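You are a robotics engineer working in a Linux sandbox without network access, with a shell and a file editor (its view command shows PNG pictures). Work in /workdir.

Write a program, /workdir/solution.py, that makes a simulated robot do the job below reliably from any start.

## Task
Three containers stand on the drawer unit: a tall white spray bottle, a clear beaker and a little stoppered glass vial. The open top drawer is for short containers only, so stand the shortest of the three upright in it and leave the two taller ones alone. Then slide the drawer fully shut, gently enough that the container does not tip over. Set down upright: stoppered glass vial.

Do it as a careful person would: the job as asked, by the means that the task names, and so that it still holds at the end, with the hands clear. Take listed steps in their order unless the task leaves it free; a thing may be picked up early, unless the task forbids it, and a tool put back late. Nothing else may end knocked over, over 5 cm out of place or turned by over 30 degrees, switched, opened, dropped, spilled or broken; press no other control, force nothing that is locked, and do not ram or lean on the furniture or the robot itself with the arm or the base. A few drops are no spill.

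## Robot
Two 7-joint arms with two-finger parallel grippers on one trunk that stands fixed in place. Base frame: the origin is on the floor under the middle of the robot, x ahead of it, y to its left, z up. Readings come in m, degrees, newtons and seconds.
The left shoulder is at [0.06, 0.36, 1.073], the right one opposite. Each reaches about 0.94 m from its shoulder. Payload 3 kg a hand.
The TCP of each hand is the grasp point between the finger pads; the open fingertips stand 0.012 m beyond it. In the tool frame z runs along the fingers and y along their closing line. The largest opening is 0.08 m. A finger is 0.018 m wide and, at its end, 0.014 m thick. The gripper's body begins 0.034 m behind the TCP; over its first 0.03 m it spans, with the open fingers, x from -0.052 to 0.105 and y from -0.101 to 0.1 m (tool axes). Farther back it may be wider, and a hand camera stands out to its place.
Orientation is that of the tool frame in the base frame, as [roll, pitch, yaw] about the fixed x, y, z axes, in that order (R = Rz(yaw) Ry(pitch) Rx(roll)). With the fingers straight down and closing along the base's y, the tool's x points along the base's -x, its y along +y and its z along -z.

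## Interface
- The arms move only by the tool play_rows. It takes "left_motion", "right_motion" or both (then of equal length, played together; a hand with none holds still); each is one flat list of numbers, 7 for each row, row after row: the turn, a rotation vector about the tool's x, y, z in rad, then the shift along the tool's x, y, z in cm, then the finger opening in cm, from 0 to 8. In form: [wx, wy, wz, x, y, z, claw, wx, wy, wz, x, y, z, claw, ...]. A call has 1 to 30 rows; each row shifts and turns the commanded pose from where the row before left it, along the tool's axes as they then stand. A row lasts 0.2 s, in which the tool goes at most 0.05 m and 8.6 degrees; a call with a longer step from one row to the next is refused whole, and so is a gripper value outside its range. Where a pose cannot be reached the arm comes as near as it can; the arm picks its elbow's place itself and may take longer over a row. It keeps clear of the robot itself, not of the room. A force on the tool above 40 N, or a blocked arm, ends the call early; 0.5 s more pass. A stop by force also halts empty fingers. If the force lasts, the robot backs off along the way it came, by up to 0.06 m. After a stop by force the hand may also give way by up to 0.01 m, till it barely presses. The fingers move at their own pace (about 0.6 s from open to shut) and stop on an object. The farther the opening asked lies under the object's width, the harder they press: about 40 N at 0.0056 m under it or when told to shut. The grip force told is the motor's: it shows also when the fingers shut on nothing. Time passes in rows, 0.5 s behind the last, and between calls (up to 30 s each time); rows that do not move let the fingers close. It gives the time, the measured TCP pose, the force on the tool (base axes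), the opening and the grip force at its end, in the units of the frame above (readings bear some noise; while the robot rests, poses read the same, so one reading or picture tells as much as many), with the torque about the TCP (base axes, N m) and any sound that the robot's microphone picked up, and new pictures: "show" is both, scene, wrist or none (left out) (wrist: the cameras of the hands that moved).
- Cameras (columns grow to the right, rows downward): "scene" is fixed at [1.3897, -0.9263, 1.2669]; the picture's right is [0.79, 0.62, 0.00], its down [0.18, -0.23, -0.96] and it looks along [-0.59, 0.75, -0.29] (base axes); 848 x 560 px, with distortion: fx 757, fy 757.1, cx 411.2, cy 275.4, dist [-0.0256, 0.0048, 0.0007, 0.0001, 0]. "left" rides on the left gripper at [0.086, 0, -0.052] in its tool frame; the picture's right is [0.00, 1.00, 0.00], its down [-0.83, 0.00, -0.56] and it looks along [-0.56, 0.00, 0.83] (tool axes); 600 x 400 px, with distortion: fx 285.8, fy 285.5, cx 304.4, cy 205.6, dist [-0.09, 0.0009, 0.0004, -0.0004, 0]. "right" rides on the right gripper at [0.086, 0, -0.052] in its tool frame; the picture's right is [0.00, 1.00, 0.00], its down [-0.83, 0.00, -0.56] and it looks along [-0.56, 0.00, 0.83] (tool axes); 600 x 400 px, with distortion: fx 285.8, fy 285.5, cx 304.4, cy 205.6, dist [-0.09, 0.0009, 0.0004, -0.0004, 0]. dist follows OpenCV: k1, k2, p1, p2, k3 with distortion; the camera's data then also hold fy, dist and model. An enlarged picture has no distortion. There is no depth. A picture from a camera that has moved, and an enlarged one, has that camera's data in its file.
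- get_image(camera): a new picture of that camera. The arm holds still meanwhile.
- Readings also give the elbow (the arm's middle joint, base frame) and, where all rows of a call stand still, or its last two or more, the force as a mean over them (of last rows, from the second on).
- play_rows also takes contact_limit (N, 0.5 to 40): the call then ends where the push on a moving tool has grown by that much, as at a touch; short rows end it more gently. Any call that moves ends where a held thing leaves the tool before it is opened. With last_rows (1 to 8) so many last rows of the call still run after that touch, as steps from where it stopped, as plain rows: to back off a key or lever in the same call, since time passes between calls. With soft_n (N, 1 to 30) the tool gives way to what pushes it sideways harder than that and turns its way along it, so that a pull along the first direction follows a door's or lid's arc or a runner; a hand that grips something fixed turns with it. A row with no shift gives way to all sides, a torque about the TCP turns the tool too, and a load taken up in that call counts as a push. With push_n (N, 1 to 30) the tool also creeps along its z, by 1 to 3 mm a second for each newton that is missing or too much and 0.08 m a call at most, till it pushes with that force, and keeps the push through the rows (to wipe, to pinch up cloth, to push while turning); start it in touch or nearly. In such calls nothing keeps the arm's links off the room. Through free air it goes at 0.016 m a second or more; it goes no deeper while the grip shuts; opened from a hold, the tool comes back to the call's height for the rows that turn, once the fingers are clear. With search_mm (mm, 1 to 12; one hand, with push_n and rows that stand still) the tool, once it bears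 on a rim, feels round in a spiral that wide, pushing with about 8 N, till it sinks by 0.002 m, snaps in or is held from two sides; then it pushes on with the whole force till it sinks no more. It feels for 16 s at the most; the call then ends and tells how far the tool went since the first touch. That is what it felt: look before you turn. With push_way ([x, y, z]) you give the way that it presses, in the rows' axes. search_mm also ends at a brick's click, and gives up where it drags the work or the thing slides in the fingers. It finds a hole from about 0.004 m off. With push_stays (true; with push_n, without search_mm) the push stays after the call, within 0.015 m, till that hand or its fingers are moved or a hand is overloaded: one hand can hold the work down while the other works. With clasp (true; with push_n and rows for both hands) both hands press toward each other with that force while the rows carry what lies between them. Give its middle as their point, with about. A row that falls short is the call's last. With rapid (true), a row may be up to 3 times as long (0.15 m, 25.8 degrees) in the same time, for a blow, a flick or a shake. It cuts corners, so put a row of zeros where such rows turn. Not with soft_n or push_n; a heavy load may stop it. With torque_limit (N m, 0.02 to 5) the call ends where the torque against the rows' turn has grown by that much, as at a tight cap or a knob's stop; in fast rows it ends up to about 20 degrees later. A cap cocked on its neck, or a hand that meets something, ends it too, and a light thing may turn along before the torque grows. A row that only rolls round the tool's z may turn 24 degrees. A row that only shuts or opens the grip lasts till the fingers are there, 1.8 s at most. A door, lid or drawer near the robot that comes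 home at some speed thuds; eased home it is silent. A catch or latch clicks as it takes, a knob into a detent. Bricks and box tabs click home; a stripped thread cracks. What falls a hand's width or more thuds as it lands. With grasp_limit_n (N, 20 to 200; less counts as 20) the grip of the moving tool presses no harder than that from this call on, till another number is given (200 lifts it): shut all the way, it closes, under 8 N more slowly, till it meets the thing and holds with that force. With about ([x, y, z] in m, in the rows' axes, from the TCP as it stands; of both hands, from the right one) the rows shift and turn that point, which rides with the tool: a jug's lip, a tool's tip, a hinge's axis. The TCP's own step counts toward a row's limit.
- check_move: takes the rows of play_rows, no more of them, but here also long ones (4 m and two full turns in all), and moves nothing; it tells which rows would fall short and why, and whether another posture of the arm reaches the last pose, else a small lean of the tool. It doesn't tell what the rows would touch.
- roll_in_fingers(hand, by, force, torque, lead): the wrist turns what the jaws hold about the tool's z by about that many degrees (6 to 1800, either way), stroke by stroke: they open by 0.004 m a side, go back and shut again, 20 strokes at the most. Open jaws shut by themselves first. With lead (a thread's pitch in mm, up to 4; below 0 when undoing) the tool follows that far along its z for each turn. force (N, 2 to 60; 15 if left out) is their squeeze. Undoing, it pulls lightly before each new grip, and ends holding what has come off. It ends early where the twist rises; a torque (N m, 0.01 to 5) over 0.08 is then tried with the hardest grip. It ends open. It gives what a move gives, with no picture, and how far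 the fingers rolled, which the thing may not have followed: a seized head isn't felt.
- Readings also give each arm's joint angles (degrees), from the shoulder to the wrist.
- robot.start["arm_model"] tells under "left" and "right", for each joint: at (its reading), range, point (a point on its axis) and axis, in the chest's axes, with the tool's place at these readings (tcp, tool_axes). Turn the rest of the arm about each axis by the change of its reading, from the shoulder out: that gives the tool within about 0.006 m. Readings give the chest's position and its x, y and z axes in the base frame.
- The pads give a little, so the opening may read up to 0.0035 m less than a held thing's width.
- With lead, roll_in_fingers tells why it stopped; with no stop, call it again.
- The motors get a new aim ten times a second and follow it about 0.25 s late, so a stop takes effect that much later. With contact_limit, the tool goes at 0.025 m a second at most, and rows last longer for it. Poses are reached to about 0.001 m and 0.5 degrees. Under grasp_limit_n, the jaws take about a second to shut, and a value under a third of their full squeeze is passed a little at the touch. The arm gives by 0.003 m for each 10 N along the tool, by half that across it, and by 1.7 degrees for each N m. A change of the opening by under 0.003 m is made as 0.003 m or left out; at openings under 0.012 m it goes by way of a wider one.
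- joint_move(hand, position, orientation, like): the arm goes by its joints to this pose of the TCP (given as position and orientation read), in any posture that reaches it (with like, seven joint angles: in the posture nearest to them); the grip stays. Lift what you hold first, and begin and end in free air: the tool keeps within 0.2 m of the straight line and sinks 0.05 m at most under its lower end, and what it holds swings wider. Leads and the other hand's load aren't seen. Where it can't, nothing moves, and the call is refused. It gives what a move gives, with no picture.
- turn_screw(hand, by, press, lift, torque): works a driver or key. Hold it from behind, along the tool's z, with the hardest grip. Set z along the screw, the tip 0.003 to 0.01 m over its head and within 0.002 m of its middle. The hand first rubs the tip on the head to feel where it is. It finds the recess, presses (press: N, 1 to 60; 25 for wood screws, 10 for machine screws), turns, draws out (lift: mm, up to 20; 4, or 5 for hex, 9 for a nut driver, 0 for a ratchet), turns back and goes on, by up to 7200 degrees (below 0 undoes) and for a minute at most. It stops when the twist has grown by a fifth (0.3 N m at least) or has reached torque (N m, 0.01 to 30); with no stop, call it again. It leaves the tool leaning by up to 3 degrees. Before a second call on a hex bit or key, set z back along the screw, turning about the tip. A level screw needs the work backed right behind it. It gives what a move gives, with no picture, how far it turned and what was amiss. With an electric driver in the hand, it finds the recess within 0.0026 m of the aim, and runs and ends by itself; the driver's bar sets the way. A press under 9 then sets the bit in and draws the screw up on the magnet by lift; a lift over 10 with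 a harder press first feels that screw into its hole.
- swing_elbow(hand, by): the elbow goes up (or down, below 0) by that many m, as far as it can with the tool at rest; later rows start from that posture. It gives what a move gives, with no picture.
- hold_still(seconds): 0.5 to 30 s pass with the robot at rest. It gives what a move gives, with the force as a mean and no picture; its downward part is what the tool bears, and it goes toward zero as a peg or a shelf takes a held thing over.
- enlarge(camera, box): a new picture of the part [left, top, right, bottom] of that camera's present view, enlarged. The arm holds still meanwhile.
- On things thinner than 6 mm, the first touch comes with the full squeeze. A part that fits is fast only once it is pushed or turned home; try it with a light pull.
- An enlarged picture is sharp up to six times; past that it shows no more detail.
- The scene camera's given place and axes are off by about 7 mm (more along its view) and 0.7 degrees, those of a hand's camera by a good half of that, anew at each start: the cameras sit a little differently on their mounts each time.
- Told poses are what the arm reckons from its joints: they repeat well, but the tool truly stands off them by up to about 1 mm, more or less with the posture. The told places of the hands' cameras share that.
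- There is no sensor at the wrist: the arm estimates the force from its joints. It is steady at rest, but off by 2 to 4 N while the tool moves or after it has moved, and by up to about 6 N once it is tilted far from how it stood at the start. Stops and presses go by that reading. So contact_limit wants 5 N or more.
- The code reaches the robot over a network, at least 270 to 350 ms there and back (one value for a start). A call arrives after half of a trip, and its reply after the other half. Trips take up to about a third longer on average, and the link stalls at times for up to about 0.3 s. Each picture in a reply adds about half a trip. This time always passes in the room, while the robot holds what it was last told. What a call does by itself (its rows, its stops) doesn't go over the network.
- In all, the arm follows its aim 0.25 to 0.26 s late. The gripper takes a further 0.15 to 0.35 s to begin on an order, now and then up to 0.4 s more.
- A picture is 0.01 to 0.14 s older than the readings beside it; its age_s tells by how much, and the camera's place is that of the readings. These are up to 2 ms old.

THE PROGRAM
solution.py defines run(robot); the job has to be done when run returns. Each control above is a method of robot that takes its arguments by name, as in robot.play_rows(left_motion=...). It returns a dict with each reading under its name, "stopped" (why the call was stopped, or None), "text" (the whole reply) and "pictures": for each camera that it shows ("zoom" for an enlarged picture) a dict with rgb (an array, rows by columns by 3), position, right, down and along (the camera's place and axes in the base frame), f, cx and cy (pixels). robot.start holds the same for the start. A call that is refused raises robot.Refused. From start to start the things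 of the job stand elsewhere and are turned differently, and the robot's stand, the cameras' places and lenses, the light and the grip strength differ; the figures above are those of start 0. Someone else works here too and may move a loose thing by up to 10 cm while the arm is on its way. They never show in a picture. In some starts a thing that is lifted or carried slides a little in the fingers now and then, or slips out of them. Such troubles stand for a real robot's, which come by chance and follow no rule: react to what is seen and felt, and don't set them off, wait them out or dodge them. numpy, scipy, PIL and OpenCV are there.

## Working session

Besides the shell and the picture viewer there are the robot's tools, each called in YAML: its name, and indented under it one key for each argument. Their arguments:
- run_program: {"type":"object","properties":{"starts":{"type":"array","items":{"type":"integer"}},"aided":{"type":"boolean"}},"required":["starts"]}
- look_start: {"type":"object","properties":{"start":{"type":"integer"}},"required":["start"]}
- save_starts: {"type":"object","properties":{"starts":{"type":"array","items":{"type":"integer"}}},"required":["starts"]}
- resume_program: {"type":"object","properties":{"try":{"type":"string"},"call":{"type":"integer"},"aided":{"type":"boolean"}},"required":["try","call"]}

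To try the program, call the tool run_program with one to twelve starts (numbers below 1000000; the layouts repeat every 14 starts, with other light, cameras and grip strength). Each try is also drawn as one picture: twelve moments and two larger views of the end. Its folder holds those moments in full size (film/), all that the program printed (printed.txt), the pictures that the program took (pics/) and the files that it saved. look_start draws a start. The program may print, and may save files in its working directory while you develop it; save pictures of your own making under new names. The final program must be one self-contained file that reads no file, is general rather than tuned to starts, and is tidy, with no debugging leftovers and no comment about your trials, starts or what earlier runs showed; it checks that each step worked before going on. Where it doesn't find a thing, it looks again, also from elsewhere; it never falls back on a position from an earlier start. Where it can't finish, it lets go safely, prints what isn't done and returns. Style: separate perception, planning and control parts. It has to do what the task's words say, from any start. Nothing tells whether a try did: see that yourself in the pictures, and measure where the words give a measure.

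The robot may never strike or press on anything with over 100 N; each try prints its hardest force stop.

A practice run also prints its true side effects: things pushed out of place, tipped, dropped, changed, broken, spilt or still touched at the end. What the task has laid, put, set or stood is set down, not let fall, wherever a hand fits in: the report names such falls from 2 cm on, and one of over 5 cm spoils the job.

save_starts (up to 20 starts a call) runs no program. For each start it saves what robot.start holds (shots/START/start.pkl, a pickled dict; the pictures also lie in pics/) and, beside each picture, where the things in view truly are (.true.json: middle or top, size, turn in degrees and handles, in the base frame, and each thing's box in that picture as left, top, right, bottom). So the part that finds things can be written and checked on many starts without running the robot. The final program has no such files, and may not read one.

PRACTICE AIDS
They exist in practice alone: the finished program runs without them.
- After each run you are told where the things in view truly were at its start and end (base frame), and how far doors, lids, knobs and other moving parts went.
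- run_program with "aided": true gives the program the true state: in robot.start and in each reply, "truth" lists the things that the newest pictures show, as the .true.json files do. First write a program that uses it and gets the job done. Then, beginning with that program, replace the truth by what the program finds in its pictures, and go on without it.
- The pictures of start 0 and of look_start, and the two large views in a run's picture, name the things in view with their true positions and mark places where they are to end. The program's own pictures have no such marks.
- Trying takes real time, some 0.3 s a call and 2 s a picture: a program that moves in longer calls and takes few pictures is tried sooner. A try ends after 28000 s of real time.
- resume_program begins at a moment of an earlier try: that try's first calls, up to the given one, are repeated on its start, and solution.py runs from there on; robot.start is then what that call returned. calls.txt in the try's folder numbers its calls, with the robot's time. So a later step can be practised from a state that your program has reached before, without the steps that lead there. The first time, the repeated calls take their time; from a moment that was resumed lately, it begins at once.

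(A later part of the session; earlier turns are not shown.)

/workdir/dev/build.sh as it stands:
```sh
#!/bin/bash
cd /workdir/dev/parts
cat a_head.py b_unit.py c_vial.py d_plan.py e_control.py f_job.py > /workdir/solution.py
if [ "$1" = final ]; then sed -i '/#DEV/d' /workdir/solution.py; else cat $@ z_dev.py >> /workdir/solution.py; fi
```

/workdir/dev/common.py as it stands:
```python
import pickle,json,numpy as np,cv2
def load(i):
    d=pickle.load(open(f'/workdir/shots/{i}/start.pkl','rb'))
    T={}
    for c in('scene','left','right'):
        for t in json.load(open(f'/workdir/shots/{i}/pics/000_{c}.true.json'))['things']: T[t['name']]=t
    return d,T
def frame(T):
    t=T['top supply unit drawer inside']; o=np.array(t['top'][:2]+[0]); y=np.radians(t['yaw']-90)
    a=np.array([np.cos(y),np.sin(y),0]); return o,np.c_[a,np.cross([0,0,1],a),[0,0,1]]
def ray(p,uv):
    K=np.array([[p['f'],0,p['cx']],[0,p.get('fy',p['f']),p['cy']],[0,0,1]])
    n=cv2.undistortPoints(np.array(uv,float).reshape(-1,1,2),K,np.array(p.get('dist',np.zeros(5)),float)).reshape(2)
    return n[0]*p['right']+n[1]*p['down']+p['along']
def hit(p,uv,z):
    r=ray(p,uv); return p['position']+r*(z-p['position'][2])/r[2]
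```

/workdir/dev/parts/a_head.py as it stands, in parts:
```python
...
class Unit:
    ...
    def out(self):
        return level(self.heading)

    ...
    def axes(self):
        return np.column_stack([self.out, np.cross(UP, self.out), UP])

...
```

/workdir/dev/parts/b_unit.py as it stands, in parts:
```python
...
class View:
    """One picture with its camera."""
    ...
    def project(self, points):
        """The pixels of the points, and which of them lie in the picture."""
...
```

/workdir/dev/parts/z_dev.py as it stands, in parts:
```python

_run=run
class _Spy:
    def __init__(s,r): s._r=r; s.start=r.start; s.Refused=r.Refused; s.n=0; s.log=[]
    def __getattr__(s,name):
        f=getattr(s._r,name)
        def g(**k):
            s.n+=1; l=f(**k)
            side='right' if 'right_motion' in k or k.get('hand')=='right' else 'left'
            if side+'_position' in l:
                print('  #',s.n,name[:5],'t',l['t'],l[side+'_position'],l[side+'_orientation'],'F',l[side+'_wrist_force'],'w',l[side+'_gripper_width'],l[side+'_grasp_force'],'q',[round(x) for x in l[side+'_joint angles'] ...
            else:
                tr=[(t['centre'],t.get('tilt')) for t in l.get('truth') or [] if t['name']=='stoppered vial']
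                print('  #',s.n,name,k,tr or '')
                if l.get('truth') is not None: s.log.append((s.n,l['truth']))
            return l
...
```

```bash
cd /workdir/dev; python3 - <<'E'
s=open('parts/z_dev.py').read()
s=s.replace("_run=run\n","_run=run\nimport builtins as _b\n_f=open('dev.txt','w')\ndef dprint(*a): _b.print(*a,file=_f,flush=True)\ndef print(*a):\n    dprint(*a)\n    if not globals().get('QUIET'): _b.print(*a)\n").replace("    print('  #'","    dprint('  #'")
open('parts/z_dev.py','w').write(s)
E
for s in 1 3 4 7 9 10; do echo == $s; awk '/^Unit/{print} /^Vial/{sub(/, axis.*score/," ");print} /get_image/{if($2<28)printf "%s %s%s%s%s; ",$2,$6,$7,$8,$9} /play_/{if($2>=12&&$2<=23)printf "[w %s z %s] ",$17,$8}' ../runs/004_start$s/printed.txt | cut -c1-420; echo; done
```

```text
== 1
Unit(origin=array([0.7874, 0.0832, 0.    ]), heading=3.91826417072727, opening=0.42300000000000004, support=6.2137049038022925)
3 [([0.783,0.277,0.894],0)]; 5 [([0.783,0.277,0.894],0)]; Unit(origin=array([0.7973, 0.0819, 0.    ]), heading=3.935717463247213, opening=0.449, support=5.34087584567291)
Vial(foot=array([0.7878, 0.2785, 0.87  ]) =0.4048024117946625)
7 [([0.783,0.277,0.894],0)]; Vial(foot=array([0.7875, 0.2781, 0.87  ]) =0.5530455112457275)
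9 [([0.783,0.277,0.894],0)]; Vial(foot=array([0.787 , 0.2782, 0.87  ]) =0.4381179213523865)
11 [([0.783,0.277,0.894],0)]; [w 0.0228 z 0.8902]] 13 [([0.784,0.279,0.894],1)]; [w 0.0228 z 0.9099]] 15 [([0.783,0.278,0.913],2)]; [w 0.0218 z 0.9096]] 17 [([0.694,-0.089,0.912],2)]; [w 0.0218 z 0.7673]] 19 [([0.694,-0.089,0.77],2)]; 20 [([0.694,-0.089,0.77],2)]; [w 0.0218 z 0.7501]] 22 [([0.694,-0.089,0.753],2)]; [w 0.0557 z 0.7501]] 25 [([0.693,-0.088,0.752],0)]; Vial(foot=array([ 0.696 , -0.0892,  0.728 ]) =0.493

== 3
Unit(origin=array([0.8592, 0.1511, 0.    ]), heading=3.9531707557671565, opening=0.447, support=7.225729100866316)
3 [([0.95,0.252,0.894],0)]; 5 [([0.95,0.252,0.894],0)]; Unit(origin=array([0.862 , 0.1539, 0.    ]), heading=3.922627493857256, opening=0.447, support=6.739085326631798)
Vial(foot=array([0.9475, 0.2534, 0.87  ]) =0.3971126675605774)
7 [([0.95,0.252,0.894],0)]; Vial(foot=array([0.9471, 0.2529, 0.87  ]) =0.5410671234130859)
9 [([0.95,0.252,0.894],0)]; Vial(foot=array([0.9469, 0.2522, 0.87  ]) =0.3408912718296051)
11 [([0.95,0.252,0.894],0)]; [w 0.0231 z 0.8899]] 13 [([0.95,0.252,0.894],1)]; [w 0.0231 z 0.9102]] 15 [([0.951,0.252,0.914],1)]; [w 0.0231 z 0.9105]] 17 [([0.764,-0.019,0.915],1)]; [w 0.0231 z 0.7686]] 19 [([0.763,-0.019,0.773],1)]; 20 [([0.763,-0.019,0.773],1)]; [w 0.0231 z 0.7483]] 22 [([0.764,-0.019,0.752],1)]; [w 0.0563 z 0.7483]] 25 [([0.763,-0.018,0.752],0)]; Vial(foot=array([ 0.7602, -0.0168,  0.728 ]) =0.542

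== 4
Unit(origin=array([0.8559, 0.1505, 0.    ]), heading=3.91826417072727, opening=0.43500000000000005, support=8.634231568451055)
3 [([0.833,0.369,0.894],0)]; 5 [([0.833,0.369,0.894],0)]; Unit(origin=array([0.87  , 0.1532, 0.    ]), heading=3.91826417072727, opening=0.445, support=6.353529454199661)
Vial(foot=array([0.839 , 0.3701, 0.87  ]) =0.55538010597229)
7 [([0.833,0.369,0.894],0)]; Vial(foot=array([0.8343, 0.372 , 0.87  ]) =0.6536056995391846)
9 [([0.833,0.369,0.894],0)]; Vial(foot=array([0.8348, 0.3716, 0.87  ]) =0.07153640687465668)
11 [([0.833,0.369,0.894],0)]; [w 0.023 z 0.89]] 13 [([0.833,0.369,0.894],0)]; [w 0.023 z 0.9103]] 15 [([0.833,0.37,0.914],1)]; [w 0.0224 z 0.9075]] 17 [([0.764,-0.014,0.911],3)]; [w 0.0224 z 0.7686]] 19 [([0.765,-0.014,0.772],3)]; 20 [([0.765,-0.014,0.772],3)]; [w 0.0223 z 0.7493]] 22 [([0.767,-0.015,0.753],3)]; [w 0.0563 z 0.7494]] 25 [([0.765,-0.015,0.752],0)]; Vial(foot=array([ 0.7682, -0.0154,  0.728 ]) =0.440674

== 7
Unit(origin=array([0.7189, 0.0159, 0.    ]), heading=3.91826417072727, opening=0.447, support=6.2969867147148)
3 [([0.796,0.123,0.894],0)]; 5 [([0.796,0.123,0.894],0)]; Unit(origin=array([0.7246, 0.0103, 0.    ]), heading=3.9269908169872414, opening=0.447, support=5.529404334679556)
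Vial(foot=array([0.8017, 0.1235, 0.87  ]) =0.3819211721420288)
7 [([0.796,0.123,0.894],0)]; Vial(foot=array([0.7993, 0.1235, 0.87  ]) =0.656243085861206)
9 [([0.796,0.123,0.894],0)]; Vial(foot=array([0.7986, 0.1232, 0.87  ]) =0.3692328631877899)
11 [([0.796,0.123,0.894],0)]; [w 0.022 z 0.8897]] 13 [([0.797,0.124,0.894],1)]; [w 0.022 z 0.9103]] 15 [([0.797,0.123,0.915],1)]; [w 0.022 z 0.9095]] 17 [([0.621,-0.159,0.914],1)]; [w 0.022 z 0.7686]] 19 [([0.622,-0.161,0.773],1)]; 20 [([0.622,-0.161,0.773],1)]; [w 0.022 z 0.748]] 22 [([0.622,-0.161,0.752],1)]; [w 0.0562 z 0.748]] 25 [([0.622,-0.161,0.752],0)]; Vial(foot=array([ 0.6244, -0.1613,  0.728 ]) =0.50464445

== 9
Unit(origin=array([0.4982, 0.6591, 0.    ]), heading=4.721115626644662, opening=0.43500000000000005, support=5.76890967319868)
3 [([0.437,0.8,0.894],0)]; 5 [([0.437,0.8,0.894],0)]; Unit(origin=array([0.5003, 0.6751, 0.    ]), heading=4.708025657254704, opening=0.447, support=5.837872974484059)
Vial(foot=array([0.4349, 0.8045, 0.87  ]) =0.5331874489784241)
7 [([0.437,0.8,0.894],0)]; Vial(foot=array([0.4356, 0.803 , 0.87  ]) =0.6164136528968811)
9 [([0.437,0.8,0.894],0)]; Vial(foot=array([0.4363, 0.8025, 0.87  ]) =0.665334939956665)
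11 [([0.437,0.8,0.894],0)]; [w 0.0224 z 0.8896]] 13 [([0.435,0.801,0.894],1)]; [w 0.0224 z 0.91]] 15 [([0.435,0.802,0.914],1)]; [w 0.0218 z 0.911]] 17 [([0.599,0.483,0.913],1)]; [w 0.0218 z 0.7681]] 19 [([0.6,0.482,0.77],1)]; 20 [([0.6,0.482,0.77],1)]; [w 0.0218 z 0.7504]] 22 [([0.599,0.482,0.752],0)]; [w 0.0558 z 0.7504]] 25 [([0.599,0.482,0.752],0)]; Vial(foot=array([0.6003, 0.4849, 0.728 ]) =0.5115741491317749)

== 10
Unit(origin=array([0.8643, 0.1419, 0.    ]), heading=3.91826417072727, opening=0.43500000000000005, support=6.450465758044746)
3 [([0.915,0.349,0.894],0)]; 5 [([0.915,0.349,0.894],0)]; Unit(origin=array([0.8658, 0.1575, 0.    ]), heading=3.922627493857256, opening=0.451, support=5.738499032067477)
Vial(foot=array([0.9167, 0.3547, 0.87  ]) =0.5541887879371643)
7 [([0.915,0.349,0.894],0)]; Vial(foot=array([0.9158, 0.3529, 0.87  ]) =0.5891625881195068)
9 [([0.915,0.349,0.894],0)]; Vial(foot=array([0.9154, 0.3526, 0.87  ]) =0.5890889763832092)
11 [([0.915,0.349,0.894],0)]; [w 0.0233 z 0.8902]] 13 [([0.915,0.352,0.894],0)]; [w 0.0233 z 0.9098]] 15 [([0.914,0.353,0.914],0)]; [w 0.0231 z 0.9087]] 17 [([0.762,-0.015,0.911],4)]; [w 0.0231 z 0.7678]] 19 [([0.762,-0.015,0.771],4)]; 20 [([0.762,-0.015,0.771],4)]; [w 0.0231 z 0.7504]] 22 [([0.763,-0.016,0.753],4)]; [w 0.0561 z 0.7504]] 25 [([0.761,-0.015,0.752],0)]; Vial(foot=array([ 0.7627, -0.0118,  0.728 ]) =0.6
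```

View /workdir/runs/004_start7/film.png

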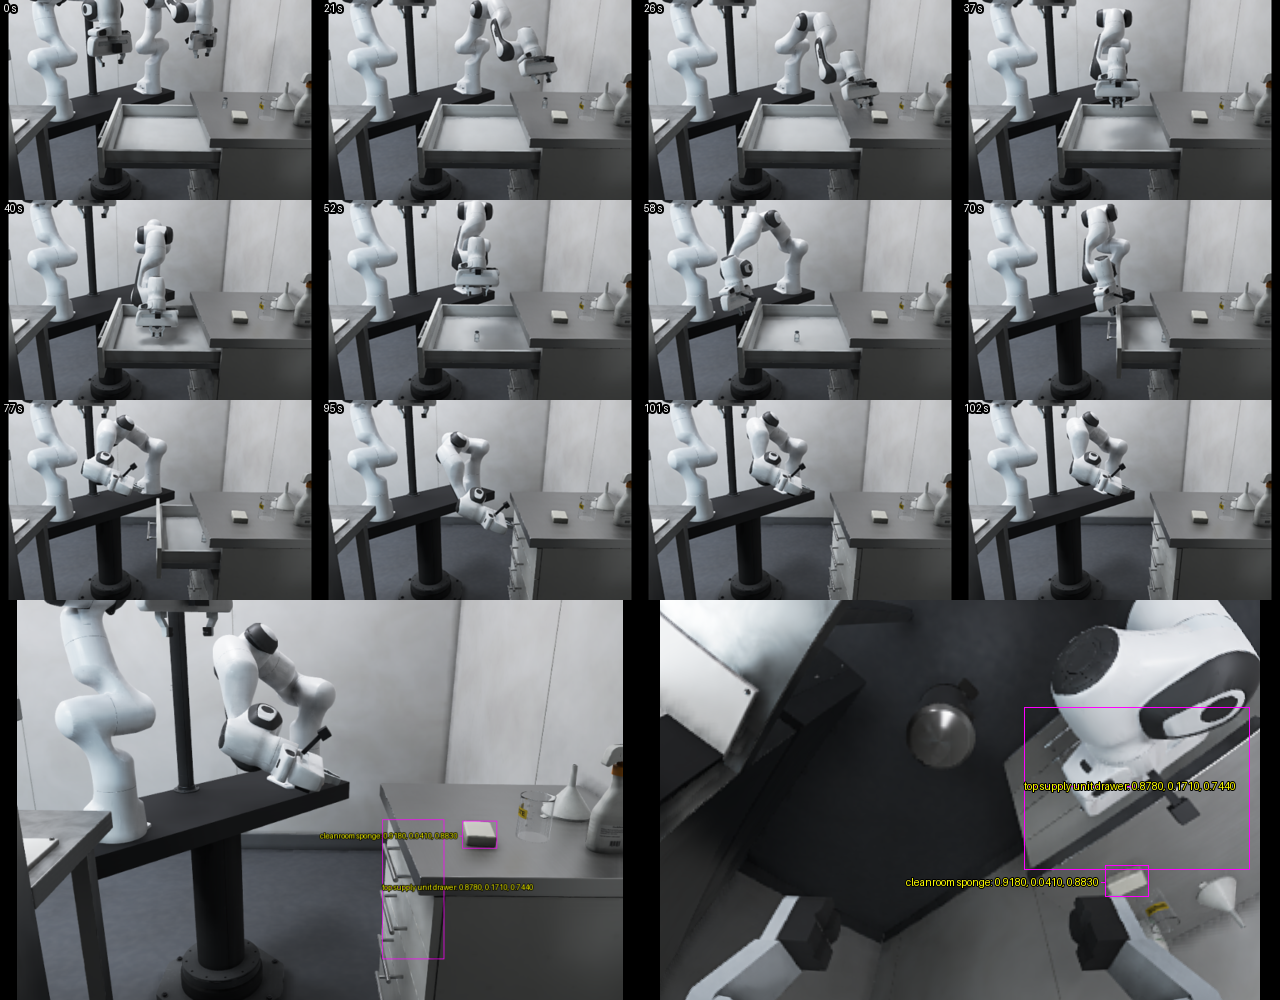

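```bash
cd /workdir/dev; echo "QUIET=True" > parts/q.py; ./build.sh q.py; cat > summ.py <<'E'
import sys,re,glob
for d in sorted(glob.glob(f'/workdir/runs/{sys.argv[1]}_start*'),key=lambda s:int(s.split('start')[-1])):
    L=open(d+'/dev.txt').read().split('\n'); out=[];last=None
    for l in L:
        m=re.search(r'# (\d+) get_image.*\[\(\[(.*)\], (\d+)\)\]',l)
        if m and int(m[1])<int(sys.argv[2]) and (m[2],m[3])!=last: out.append('%s:%s/%s'%(m[1],','.join('%d'%round(1000*float(x)) for x in m[2].split(',')),m[3])); last=(m[2],m[3])
        m=re.search(r'score=([\d.]{3,4})',l)
        if m: out.append('s'+m[1])
        if l.startswith(('TROUBLE','None','short')): out.append(l[:200] if l[0]!='s' else l[:15])
    print(d.split('/')[-1],' '.join(out))
E
```

```text
(no output)
```

run_program:
  starts: [2,5,6,8,11,12,13,14,15,16,17,18]
  aided: true

```text
start 2: the program crashed; ended at 15 s after 5 calls; force stops 0; side effects: none; picture: runs/005_start2/film.png
truly, at the start (base frame, m): stoppered vial middle [0.772, 0.359, 0.894], turned -135.0 degrees; top supply unit drawer inside top [0.715, 0.008, 0.728], turned -45.0 degrees; top supply unit drawer middle [0.67, -0.037, 0.744], slid to 0.445 (shut 0.0, open 0.445); rubber stopper middle [0.772, 0.359, 0.916], turned -135.0 degrees
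truly, at the end (base frame, m): stoppered vial middle [0.772, 0.359, 0.894], turned -135.0 degrees; top supply unit drawer inside top [0.715, 0.008, 0.728], turned -45.0 degrees; top supply unit drawer middle [0.67, -0.037, 0.744], slid to 0.445 (shut 0.0, open 0.445); rubber stopper middle [0.772, 0.359, 0.916], turned -135.0 degrees; waste beaker middle [0.971, 0.375, 0.917], turned -135.0 degrees; cleanroom sponge middle [1.024, 0.147, 0.883]; inspection lamp button middle [0.464, -0.72, 1.177], slid to -0.0 (shut 0.0, open 0.004); funnel middle [0.962, 0.577, 0.932], turned -115.0 degrees
truly, parts that move: top supply unit drawer slides from 0 (shut) to 445 (open) mm: 445 at the start, 445 to 445 on the way, 445 at the end; inspection lamp button slides from 0 (shut) to 4 (open) mm: -0 at the start, -0 to -0 on the way, -0 at the end
Traceback (most recent call last):
  File "solution.py", line 772, in run
    try: _run(s)
         ~~~~^^^
  File "solution.py", line 703, in run
    pl=P.transfer(vial,find_clutter(view,unit,vial)); print(pl,P.last_ease)
                       ~~~~~~~~~~~~^^^^^^^^^^^^^^^^
  File "solution.py", line 296, in find_clutter
    to_vial = vial.foot + vial.axis * VIAL_HEIGHT / 2 - view.position
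              ^^^^^^^^^
AttributeError: 'NoneType' object has no attribute 'foot'

start 5: the program ran to its end; ended at 98 s after 44 calls; force stops 0; side effects: none; picture: runs/005_start5/film.png
truly, at the start (base frame, m): stoppered vial middle [0.936, 0.267, 0.894], turned -135.0 degrees; top supply unit drawer inside top [0.75, 0.043, 0.728], turned -45.0 degrees; top supply unit drawer middle [0.705, -0.002, 0.744], slid to 0.445 (shut 0.0, open 0.445)
truly, at the end (base frame, m): top supply unit drawer middle [1.02, 0.313, 0.744], slid to -0.0 (shut 0.0, open 0.445); inspection lamp button middle [0.499, -0.685, 1.177], slid to -0.0 (shut 0.0, open 0.004); cleanroom sponge middle [1.059, 0.183, 0.883]
truly, parts that move: top supply unit drawer slides from 0 (shut) to 445 (open) mm: 445 at the start, 0 to 445 on the way, -0 at the end; inspection lamp button slides from 0 (shut) to 4 (open) mm: -0 at the start, -0 to -0 on the way, -0 at the end; second supply unit drawer slides from 0 (shut) to 445 (open) mm: 0 at the start, 0 to 0 on the way, 0 at the end; third supply unit drawer slides from 0 (shut) to 445 (open) mm: 0 at the start, 0 to 0 on the way, 0 at the end

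start 6: the program ran to its end; ended at 95 s after 44 calls; force stops 0; side effects: none; picture: runs/005_start6/film.png
truly, at the start (base frame, m): stoppered vial middle [0.776, 0.214, 0.894], turned -135.0 degrees; top supply unit drawer inside top [0.68, -0.098, 0.728], turned -45.0 degrees; top supply unit drawer middle [0.634, -0.144, 0.744], slid to 0.445 (shut 0.0, open 0.445); rubber stopper middle [0.776, 0.214, 0.916], turned -135.0 degrees; waste beaker middle [0.975, 0.23, 0.917], turned -135.0 degrees
truly, at the end (base frame, m): top supply unit drawer middle [0.949, 0.171, 0.744], slid to -0.0 (shut 0.0, open 0.445); cleanroom sponge middle [0.989, 0.041, 0.883]; waste beaker middle [0.975, 0.23, 0.917], turned -135.0 degrees
truly, parts that move: top supply unit drawer slides from 0 (shut) to 445 (open) mm: 445 at the start, 0 to 445 on the way, -0 at the end; second supply unit drawer slides from 0 (shut) to 445 (open) mm: 0 at the start, 0 to 0 on the way, 0 at the end; third supply unit drawer slides from 0 (shut) to 445 (open) mm: 0 at the start, 0 to 0 on the way, 0 at the end

start 8: the program ran to its end; ended at 101 s after 44 calls; force stops 0; side effects: none; picture: runs/005_start8/film.png
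truly, at the start (base frame, m): stoppered vial middle [0.838, 0.202, 0.894], turned -135.0 degrees; top supply unit drawer inside top [0.68, -0.098, 0.728], turned -45.0 degrees; top supply unit drawer middle [0.634, -0.144, 0.744], slid to 0.445 (shut 0.0, open 0.445); rubber stopper middle [0.838, 0.202, 0.916], turned -135.0 degrees
truly, at the end (base frame, m): top supply unit drawer middle [0.949, 0.171, 0.744], slid to -0.0 (shut 0.0, open 0.445); cleanroom sponge middle [0.989, 0.041, 0.883]
truly, parts that move: top supply unit drawer slides from 0 (shut) to 445 (open) mm: 445 at the start, 0 to 445 on the way, -0 at the end; second supply unit drawer slides from 0 (shut) to 445 (open) mm: 0 at the start, 0 to 0 on the way, 0 at the end; alcohol spray bottle trigger turns from 0 (shut) to 20 (open) degrees: -0 at the start, -0 to -0 on the way, -0 at the end; third supply unit drawer slides from 0 (shut) to 445 (open) mm: 0 at the start, 0 to 0 on the way, 0 at the end

start 11: the program ran to its end; ended at 103 s after 44 calls; force stops 0; side effects: none; picture: runs/005_start11/film.png
truly, at the start (base frame, m): stoppered vial middle [0.695, 0.224, 0.894], turned -135.0 degrees; top supply unit drawer inside top [0.609, -0.098, 0.728], turned -45.0 degrees; top supply unit drawer middle [0.564, -0.143, 0.744], slid to 0.445 (shut 0.0, open 0.445); rubber stopper middle [0.695, 0.224, 0.916], turned -135.0 degrees; waste beaker middle [0.894, 0.24, 0.917], turned -135.0 degrees; funnel middle [0.884, 0.442, 0.932], turned -115.0 degrees
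truly, at the end (base frame, m): top supply unit drawer middle [0.878, 0.171, 0.744], slid to -0.0 (shut 0.0, open 0.445); cleanroom sponge middle [0.918, 0.041, 0.883]; waste beaker middle [0.894, 0.24, 0.917], turned -135.0 degrees
truly, parts that move: top supply unit drawer slides from 0 (shut) to 445 (open) mm: 445 at the start, 0 to 445 on the way, -0 at the end; second supply unit drawer slides from 0 (shut) to 445 (open) mm: 0 at the start, 0 to 0 on the way, 0 at the end; third supply unit drawer slides from 0 (shut) to 445 (open) mm: 0 at the start, 0 to 0 on the way, 0 at the end

start 12: the program ran to its end; ended at 101 s after 44 calls; force stops 0; side effects: none; picture: runs/005_start12/film.png
truly, at the start (base frame, m): stoppered vial middle [0.933, 0.27, 0.894], turned -135.0 degrees; top supply unit drawer inside top [0.75, 0.043, 0.728], turned -45.0 degrees; top supply unit drawer middle [0.705, -0.002, 0.744], slid to 0.445 (shut 0.0, open 0.445)
truly, at the end (base frame, m): top supply unit drawer middle [1.02, 0.313, 0.744], slid to -0.0 (shut 0.0, open 0.445); inspection lamp button middle [0.499, -0.685, 1.177], slid to -0.0 (shut 0.0, open 0.004); cleanroom sponge middle [1.059, 0.183, 0.883]; waste beaker middle [1.132, 0.285, 0.917], turned -135.0 degrees
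truly, parts that move: top supply unit drawer slides from 0 (shut) to 445 (open) mm: 445 at the start, -0 to 445 on the way, -0 at the end; second supply unit drawer slides from 0 (shut) to 445 (open) mm: 0 at the start, 0 to 0 on the way, 0 at the end; third supply unit drawer slides from 0 (shut) to 445 (open) mm: 0 at the start, 0 to 0 on the way, 0 at the end; inspection lamp button slides from 0 (shut) to 4 (open) mm: -0 at the start, -0 to -0 on the way, -0 at the end

start 13: the program ran to its end; ended at 100 s after 44 calls; force stops 0; side effects: none; picture: runs/005_start13/film.png
truly, at the start (base frame, m): stoppered vial middle [0.782, 0.137, 0.894], turned -135.0 degrees; top supply unit drawer inside top [0.609, -0.098, 0.728], turned -45.0 degrees; top supply unit drawer middle [0.564, -0.144, 0.744], slid to 0.445 (shut 0.0, open 0.445); rubber stopper middle [0.782, 0.137, 0.916], turned -135.0 degrees
truly, at the end (base frame, m): top supply unit drawer middle [0.878, 0.171, 0.744], slid to -0.0 (shut 0.0, open 0.445); cleanroom sponge middle [0.918, 0.041, 0.883]; waste beaker middle [0.981, 0.153, 0.917], turned -135.0 degrees
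truly, parts that move: top supply unit drawer slides from 0 (shut) to 445 (open) mm: 445 at the start, -0 to 445 on the way, -0 at the end; second supply unit drawer slides from 0 (shut) to 445 (open) mm: 0 at the start, 0 to 0 on the way, 0 at the end; alcohol spray bottle trigger turns from 0 (shut) to 20 (open) degrees: -0 at the start, -0 to -0 on the way, -0 at the end; third supply unit drawer slides from 0 (shut) to 445 (open) mm: 0 at the start, 0 to 0 on the way, 0 at the end

start 14: the program ran to its end; ended at 100 s after 44 calls; force stops 0; side effects: none; picture: runs/005_start14/film.png
truly, at the start (base frame, m): stoppered vial middle [0.936, 0.267, 0.894], turned -135.0 degrees; top supply unit drawer inside top [0.75, 0.043, 0.728], turned -45.0 degrees; top supply unit drawer middle [0.705, -0.002, 0.744], slid to 0.445 (shut 0.0, open 0.445); rubber stopper middle [0.936, 0.267, 0.916], turned -135.0 degrees
truly, at the end (base frame, m): top supply unit drawer middle [1.02, 0.313, 0.744], slid to -0.0 (shut 0.0, open 0.445); inspection lamp button middle [0.499, -0.685, 1.177], slid to -0.0 (shut 0.0, open 0.004); cleanroom sponge middle [1.059, 0.183, 0.883]
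truly, parts that move: top supply unit drawer slides from 0 (shut) to 445 (open) mm: 445 at the start, 0 to 445 on the way, -0 at the end; second supply unit drawer slides from 0 (shut) to 445 (open) mm: 0 at the start, 0 to 0 on the way, 0 at the end; third supply unit drawer slides from 0 (shut) to 445 (open) mm: 0 at the start, 0 to 0 on the way, 0 at the end; inspection lamp button slides from 0 (shut) to 4 (open) mm: -0 at the start, -0 to -0 on the way, -0 at the end

start 15: the program ran to its end; ended at 98 s after 44 calls; force stops 0; side effects: none; picture: runs/005_start15/film.png
truly, at the start (base frame, m): stoppered vial middle [0.783, 0.277, 0.894], turned -135.0 degrees; top supply unit drawer inside top [0.68, -0.028, 0.728], turned -45.0 degrees; top supply unit drawer middle [0.634, -0.073, 0.744], slid to 0.445 (shut 0.0, open 0.445); rubber stopper middle [0.783, 0.277, 0.916], turned -135.0 degrees
truly, at the end (base frame, m): top supply unit drawer middle [0.949, 0.242, 0.744], slid to -0.0 (shut 0.0, open 0.445); cleanroom sponge middle [0.989, 0.112, 0.883]; inspection lamp button middle [0.428, -0.755, 1.177], slid to -0.0 (shut 0.0, open 0.004); waste beaker middle [0.983, 0.293, 0.917], turned -135.0 degrees
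truly, parts that move: top supply unit drawer slides from 0 (shut) to 445 (open) mm: 445 at the start, 0 to 445 on the way, -0 at the end; second supply unit drawer slides from 0 (shut) to 445 (open) mm: 0 at the start, 0 to 0 on the way, 0 at the end; third supply unit drawer slides from 0 (shut) to 445 (open) mm: 0 at the start, 0 to 0 on the way, 0 at the end; inspection lamp button slides from 0 (shut) to 4 (open) mm: -0 at the start, -0 to -0 on the way, -0 at the end

start 16: the program crashed; ended at 14 s after 5 calls; force stops 0; side effects: none; picture: runs/005_start16/film.png
truly, at the start (base frame, m): stoppered vial middle [0.772, 0.359, 0.894], turned -135.0 degrees; top supply unit drawer inside top [0.715, 0.008, 0.728], turned -45.0 degrees; top supply unit drawer middle [0.67, -0.037, 0.744], slid to 0.445 (shut 0.0, open 0.445); rubber stopper middle [0.772, 0.359, 0.916], turned -135.0 degrees
truly, at the end (base frame, m): stoppered vial middle [0.772, 0.359, 0.894], turned -135.0 degrees; top supply unit drawer inside top [0.715, 0.008, 0.728], turned -45.0 degrees; top supply unit drawer middle [0.67, -0.037, 0.744], slid to 0.445 (shut 0.0, open 0.445); rubber stopper middle [0.772, 0.359, 0.916], turned -135.0 degrees; waste beaker middle [0.971, 0.375, 0.917], turned -135.0 degrees; cleanroom sponge middle [1.024, 0.147, 0.883]; inspection lamp button middle [0.464, -0.72, 1.177], slid to -0.0 (shut 0.0, open 0.004); funnel middle [0.962, 0.577, 0.932], turned -115.0 degrees
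truly, parts that move: top supply unit drawer slides from 0 (shut) to 445 (open) mm: 445 at the start, 445 to 445 on the way, 445 at the end; inspection lamp button slides from 0 (shut) to 4 (open) mm: -0 at the start, -0 to -0 on the way, -0 at the end
Traceback (most recent call last):
  File "solution.py", line 772, in run
    try: _run(s)
         ~~~~^^^
  File "solution.py", line 703, in run
    pl=P.transfer(vial,find_clutter(view,unit,vial)); print(pl,P.last_ease)
                       ~~~~~~~~~~~~^^^^^^^^^^^^^^^^
  File "solution.py", line 296, in find_clutter
    to_vial = vial.foot + vial.axis * VIAL_HEIGHT / 2 - view.position
              ^^^^^^^^^
AttributeError: 'NoneType' object has no attribute 'foot'

start 17: the program ran to its end; ended at 102 s after 44 calls; force stops 0; side effects: none; picture: runs/005_start17/film.png
truly, at the start (base frame, m): stoppered vial middle [0.95, 0.252, 0.894], turned -135.0 degrees; top supply unit drawer inside top [0.75, 0.043, 0.728], turned -45.0 degrees; top supply unit drawer middle [0.705, -0.002, 0.744], slid to 0.445 (shut 0.0, open 0.445); rubber stopper middle [0.95, 0.252, 0.916], turned -135.0 degrees
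truly, at the end (base frame, m): top supply unit drawer middle [1.02, 0.313, 0.744], slid to -0.0 (shut 0.0, open 0.445); inspection lamp button middle [0.499, -0.685, 1.177], slid to -0.0 (shut 0.0, open 0.004); cleanroom sponge middle [1.059, 0.183, 0.883]
truly, parts that move: top supply unit drawer slides from 0 (shut) to 445 (open) mm: 445 at the start, -0 to 445 on the way, -0 at the end; second supply unit drawer slides from 0 (shut) to 445 (open) mm: 0 at the start, 0 to 0 on the way, 0 at the end; third supply unit drawer slides from 0 (shut) to 445 (open) mm: 0 at the start, 0 to 0 on the way, 0 at the end; inspection lamp button slides from 0 (shut) to 4 (open) mm: -0 at the start, -0 to -0 on the way, -0 at the end

start 18: the program ran to its end; ended at 101 s after 44 calls; force stops 0; side effects: none; picture: runs/005_start18/film.png
truly, at the start (base frame, m): stoppered vial middle [0.833, 0.369, 0.894], turned -135.0 degrees; top supply unit drawer inside top [0.75, 0.043, 0.728], turned -45.0 degrees; top supply unit drawer middle [0.705, -0.002, 0.744], slid to 0.445 (shut 0.0, open 0.445); rubber stopper middle [0.833, 0.369, 0.916], turned -135.0 degrees
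truly, at the end (base frame, m): top supply unit drawer middle [1.02, 0.313, 0.744], slid to -0.0 (shut 0.0, open 0.445); inspection lamp button middle [0.499, -0.685, 1.177], slid to -0.0 (shut 0.0, open 0.004); cleanroom sponge middle [1.059, 0.183, 0.883]; waste beaker middle [1.032, 0.385, 0.917], turned -135.0 degrees
truly, parts that move: top supply unit drawer slides from 0 (shut) to 445 (open) mm: 445 at the start, 0 to 445 on the way, -0 at the end; second supply unit drawer slides from 0 (shut) to 445 (open) mm: 0 at the start, 0 to 0 on the way, 0 at the end; third supply unit drawer slides from 0 (shut) to 445 (open) mm: 0 at the start, 0 to 0 on the way, 0 at the end; inspection lamp button slides from 0 (shut) to 4 (open) mm: -0 at the start, -0 to -0 on the way, -0 at the end
```

```bash
cd /workdir/dev; python3 summ.py 005 30
```

```text
005_start2 3:772,359,894/0 None
005_start5 3:936,267,894/0 s0.45 s0.60 s0.55 13:936,269,894/0 15:935,270,914/0 17:731,25,915/0 19:730,25,772/0 20:730,24,772/0 22:730,26,752/1 25:730,26,752/0 s0.48 short by 0.0125
005_start6 3:776,214,894/0 s0.49 s0.60 s0.32 13:775,214,894/3 15:777,214,896/2 17:692,-159,894/2 19:692,-158,753/2 22:692,-159,753/2 25:691,-157,752/0 s0.57 short by 0.0059
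005_start8 3:838,202,894/0 s0.47 s0.54 s0.34 13:838,205,894/1 15:839,205,913/1 17:696,-154,914/1 19:694,-153,772/1 22:695,-154,752/1 25:695,-154,752/0 s0.42 short by 0.0120
005_start11 3:695,224,894/0 s0.41 s0.60 s0.26 13:694,230,894/1 15:695,230,915/0 17:590,-123,915/1 19:592,-124,772/0 22:591,-123,752/1 25:591,-124,752/0 s0.36 short by 0.0020
005_start12 3:933,270,894/0 s0.40 s0.47 s0.52 13:932,267,894/0 15:934,267,914/0 17:723,20,915/0 19:723,20,772/0 22:723,20,752/0 s0.55 short by 0.0011
005_start13 3:782,137,894/0 s0.30 s0.49 s0.33 13:781,132,894/1 15:781,133,915/1 17:622,-164,914/0 19:621,-164,773/1 22:621,-164,752/0 25:620,-164,752/0 s0.39 short by -0.000
005_start14 3:936,267,894/0 s0.34 s0.50 s0.51 13:935,266,894/1 15:935,265,914/1 17:763,-17,915/1 19:762,-17,772/1 22:763,-18,752/1 25:763,-18,752/0 s0.56 short by 0.0035
005_start15 3:783,277,894/0 s0.45 s0.52 s0.39 11:783,277,894/1 13:784,277,894/0 15:783,278,911/2 17:653,-51,913/2 19:655,-51,770/2 20:655,-51,771/2 22:654,-52,753/2 25:654,-51,752/0 s0.77 short by 0.0059
005_start16 3:772,359,894/0 None
005_start17 3:950,252,894/0 s0.40 s0.65 s0.39 13:950,250,894/1 15:950,250,915/1 17:762,-21,913/1 19:763,-20,772/1 20:763,-21,773/1 22:763,-20,752/1 25:763,-21,752/0 s0.51 short by 0.0020
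005_start18 3:833,369,894/0 s0.60 s0.53 s0.53 15:834,370,913/0 17:764,-21,915/0 19:764,-20,772/0 22:765,-21,752/0 s0.51 short by 0.0028
```

```bash
cd /workdir/runs; grep -E "# (1[0-9]|2[0-4]) play" 005_start6/dev.txt | cut -c1-250; ls 005_start6/pics | grep png | tr '\n' ' '; cat > ../dev/sheet.py <<'E'
import sys,cv2,numpy as np,glob
def sheet(ims,n,out='/workdir/v/a.png'):
    while len(ims)%n: ims.append(ims[0]*0)
    cv2.imwrite(out,np.vstack([np.hstack(ims[i:i+n]) for i in range(0,len(ims),n)]))
def lab(im,t):
    im=np.ascontiguousarray(im); cv2.putText(im,t,(3,16),0,.5,(0,0,255),1); return im
def lefts(d): return sorted(glob.glob(f'/workdir/runs/{d}/pics/*_left.png'))
E
cd ../dev; python3 -c "
from sheet import *
ims=[]
for d,ks in (('005_start6',(5,6,7,9)),('005_start15',(5,6,7,9)),('005_start11',(5,6,7,9)),('004_start4',(4,6,7,9))):
    for k in ks:
        im=cv2.imread(lefts(d)[k])[180:400,160:460]; im=(255*(im/255.)**.7).astype(np.uint8)
        ims.append(lab(cv2.resize(im,None,fx=1.3,fy=1.3),d+' %d'%k))
sheet(ims,4)"
```

```text
  # 10 play_ t 24.9 [0.7777, 0.2118, 0.8898] [-179.6, -35.8, -11.8] F [-0.9, -0.2, 0.7] w 0.0559 0.2 q [14, 37, -2, 109, 7, -1, -186]  
  # 12 play_ t 27.4 [0.7776, 0.2123, 0.89] [-179.7, -35.9, -11.7] F [-0.3, -0.4, 2.6] w 0.0223 22.7 q [14, 37, -2, 109, 7, -2, -186]  
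  # 14 play_ t 29.5 [0.7774, 0.2121, 0.9095] [-179.9, -36.1, -12.0] F [0.3, -0.7, 0.6] w 0.0197 15.1 q [13, 34, -1, 110, 7, 0, -186]  
  # 16 play_ t 34.8 [0.6921, -0.1613, 0.9106] [179.8, -36.2, -39.2] F [0.2, -1.6, -0.3] w 0.0192 22.4 q [41, 47, -2, 85, 4, 11, -182]  
  # 18 play_ t 37.6 [0.6921, -0.1601, 0.7694] [-179.7, -36.0, -39.8] F [0.2, -1.9, 3.5] w 0.0192 22.0 q [40, 65, -1, 76, 4, 3, -183]  
  # 21 play_ t 40.1 [0.6923, -0.1605, 0.7694] [179.7, -35.9, -39.5] F [-0.6, -2.1, 1.9] w 0.0192 22.0 q [40, 65, 0, 76, 4, 3, -183] stopped in row 4 (left hand): the force on the tool changed by as much as was asked; the commanded pose now lies on th
  # 23 play_ t 42.1 [0.6917, -0.1596, 0.7693] [179.7, -35.9, -39.5] F [-0.6, -2.2, 0.8] w 0.0562 0.2 q [40, 65, 0, 77, 4, 3, -183]  
  # 24 play_ t 44.3 [0.6673, -0.1392, 0.8133] [-179.6, -35.7, -39.9] F [1.1, -1.6, 0.9] w 0.0562 0.1 q [40, 54, -1, 91, 2, 0, -182]  
000_left.png 000_right.png 000_scene.png 004_left.png 006_left.png 009_left.png 011_left.png 014_left.png 016_left.png 018_left.png 021_left.png 023_left.png 024_scene.png 026_left.png 030_left.png 034_left.png 042_left.png 044_left.png 050_left.png 052_left.png 055_left.png 056_scene.png 
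```

View /workdir/v/a.png

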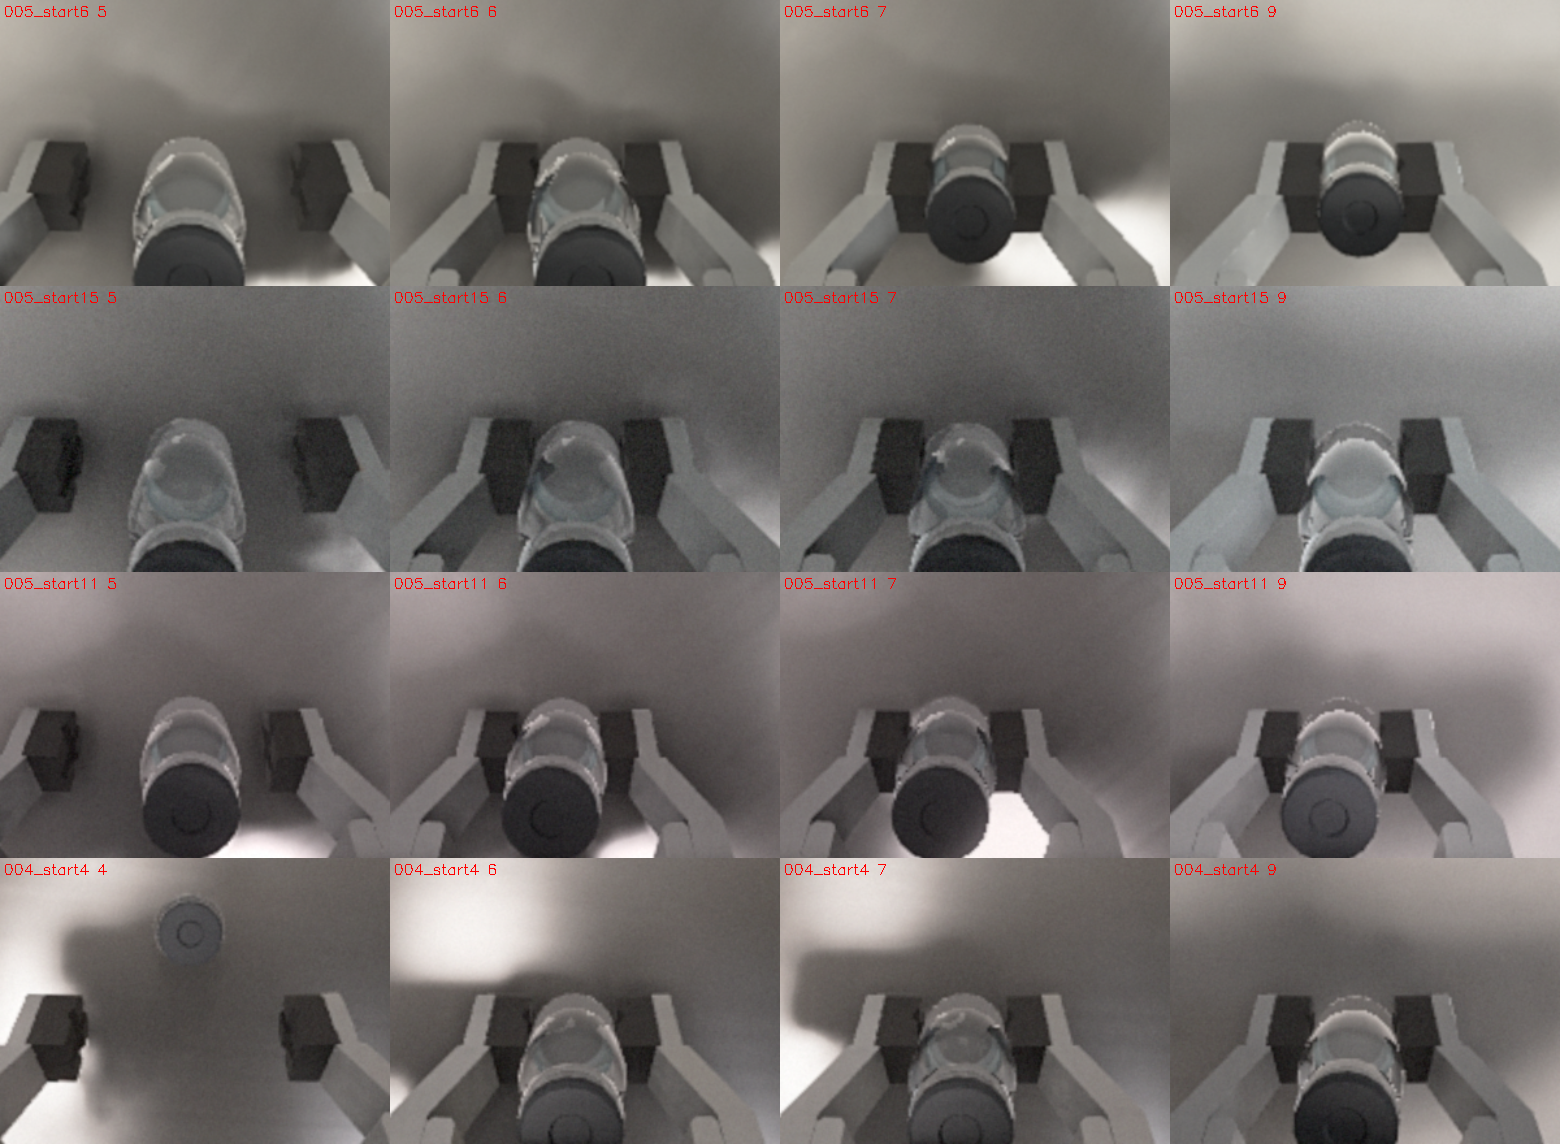

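```bash
cd /workdir/dev; cat >> common.py <<'E'
import glob,re
def code(*names): return ''.join(open(f'/workdir/dev/parts/{n}.py').read() for n in (names or ('a_head','b_unit','c_vial','d_plan','e_control')))
def pic(f):
    p=json.load(open(f[:-4]+'.json'));p['rgb']=cv2.imread(f)[...,::-1];return p
np.set_printoptions(precision=4,suppress=True,linewidth=200,legacy='1.25')
E
cat > m3.py <<'E'
from common import *; from sheet import *
exec(code())
d,T=load(0);p=d['pictures']['left'];R=Rotation.from_euler('xyz',d['left_orientation'],degrees=True).as_matrix()
A=[];C=[]
for i in range(40):
    d,T=load(i)
    for s in('left','right'):
        v=View(d['pictures'][s]);R=Rotation.from_euler('xyz',d[s+'_orientation'],degrees=True).as_matrix();A.append(v.axes@R);C.append((v.position-d[s+'_position'])@R)
    if i<6:print(v.lens[0],v.lens[1],v.distortion)
print(np.mean(A,0),np.std(A,0).max(),np.mean(C,0),np.std(C,0));A=np.mean(A,0);C=np.mean(C,0)
ims=[]
for r in ('005_start18','005_start14','005_start17'):
    v=View(pic(lefts(r)[11]));v.axes=A;v.position=C
    z,y=np.meshgrid(np.arange(.02,-.04,-.0001),np.arange(-.07,.07,.0001),indexing='ij')
    px=v.project(np.stack([z*0+.009,y,z],-1))[0].astype(np.float32)
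    im=cv2.remap(v.rgb[...,::-1].copy(),px,None,cv2.INTER_CUBIC);im=(255*(im/255.)**.7).astype(np.uint8)
    im[::100]=(0,160,0);im[:,::100]=(0,160,0);ims.append(im)
sheet(ims[:2],1)
E
python3 m3.py
```

```text
[285.8   0.  304.4] [  0.  285.5 205.6] [-0.09    0.0009  0.0004 -0.0004  0.    ]
[285.8   0.  304.4] [  0.  285.5 205.6] [-0.09    0.0009  0.0004 -0.0004  0.    ]
[285.8   0.  304.4] [  0.  285.5 205.6] [-0.09    0.0009  0.0004 -0.0004  0.    ]
[285.8   0.  304.4] [  0.  285.5 205.6] [-0.09    0.0009  0.0004 -0.0004  0.    ]
[285.8   0.  304.4] [  0.  285.5 205.6] [-0.09    0.0009  0.0004 -0.0004  0.    ]
[285.8   0.  304.4] [  0.  285.5 205.6] [-0.09    0.0009  0.0004 -0.0004  0.    ]
[[-0.      1.      0.0001]
 [-0.8268  0.     -0.5626]
 [-0.5626 -0.0001  0.8268]] 0.001021994622885552 [ 0.0863  0.0001 -0.0522] [0.0006 0.0005 0.0004]
```

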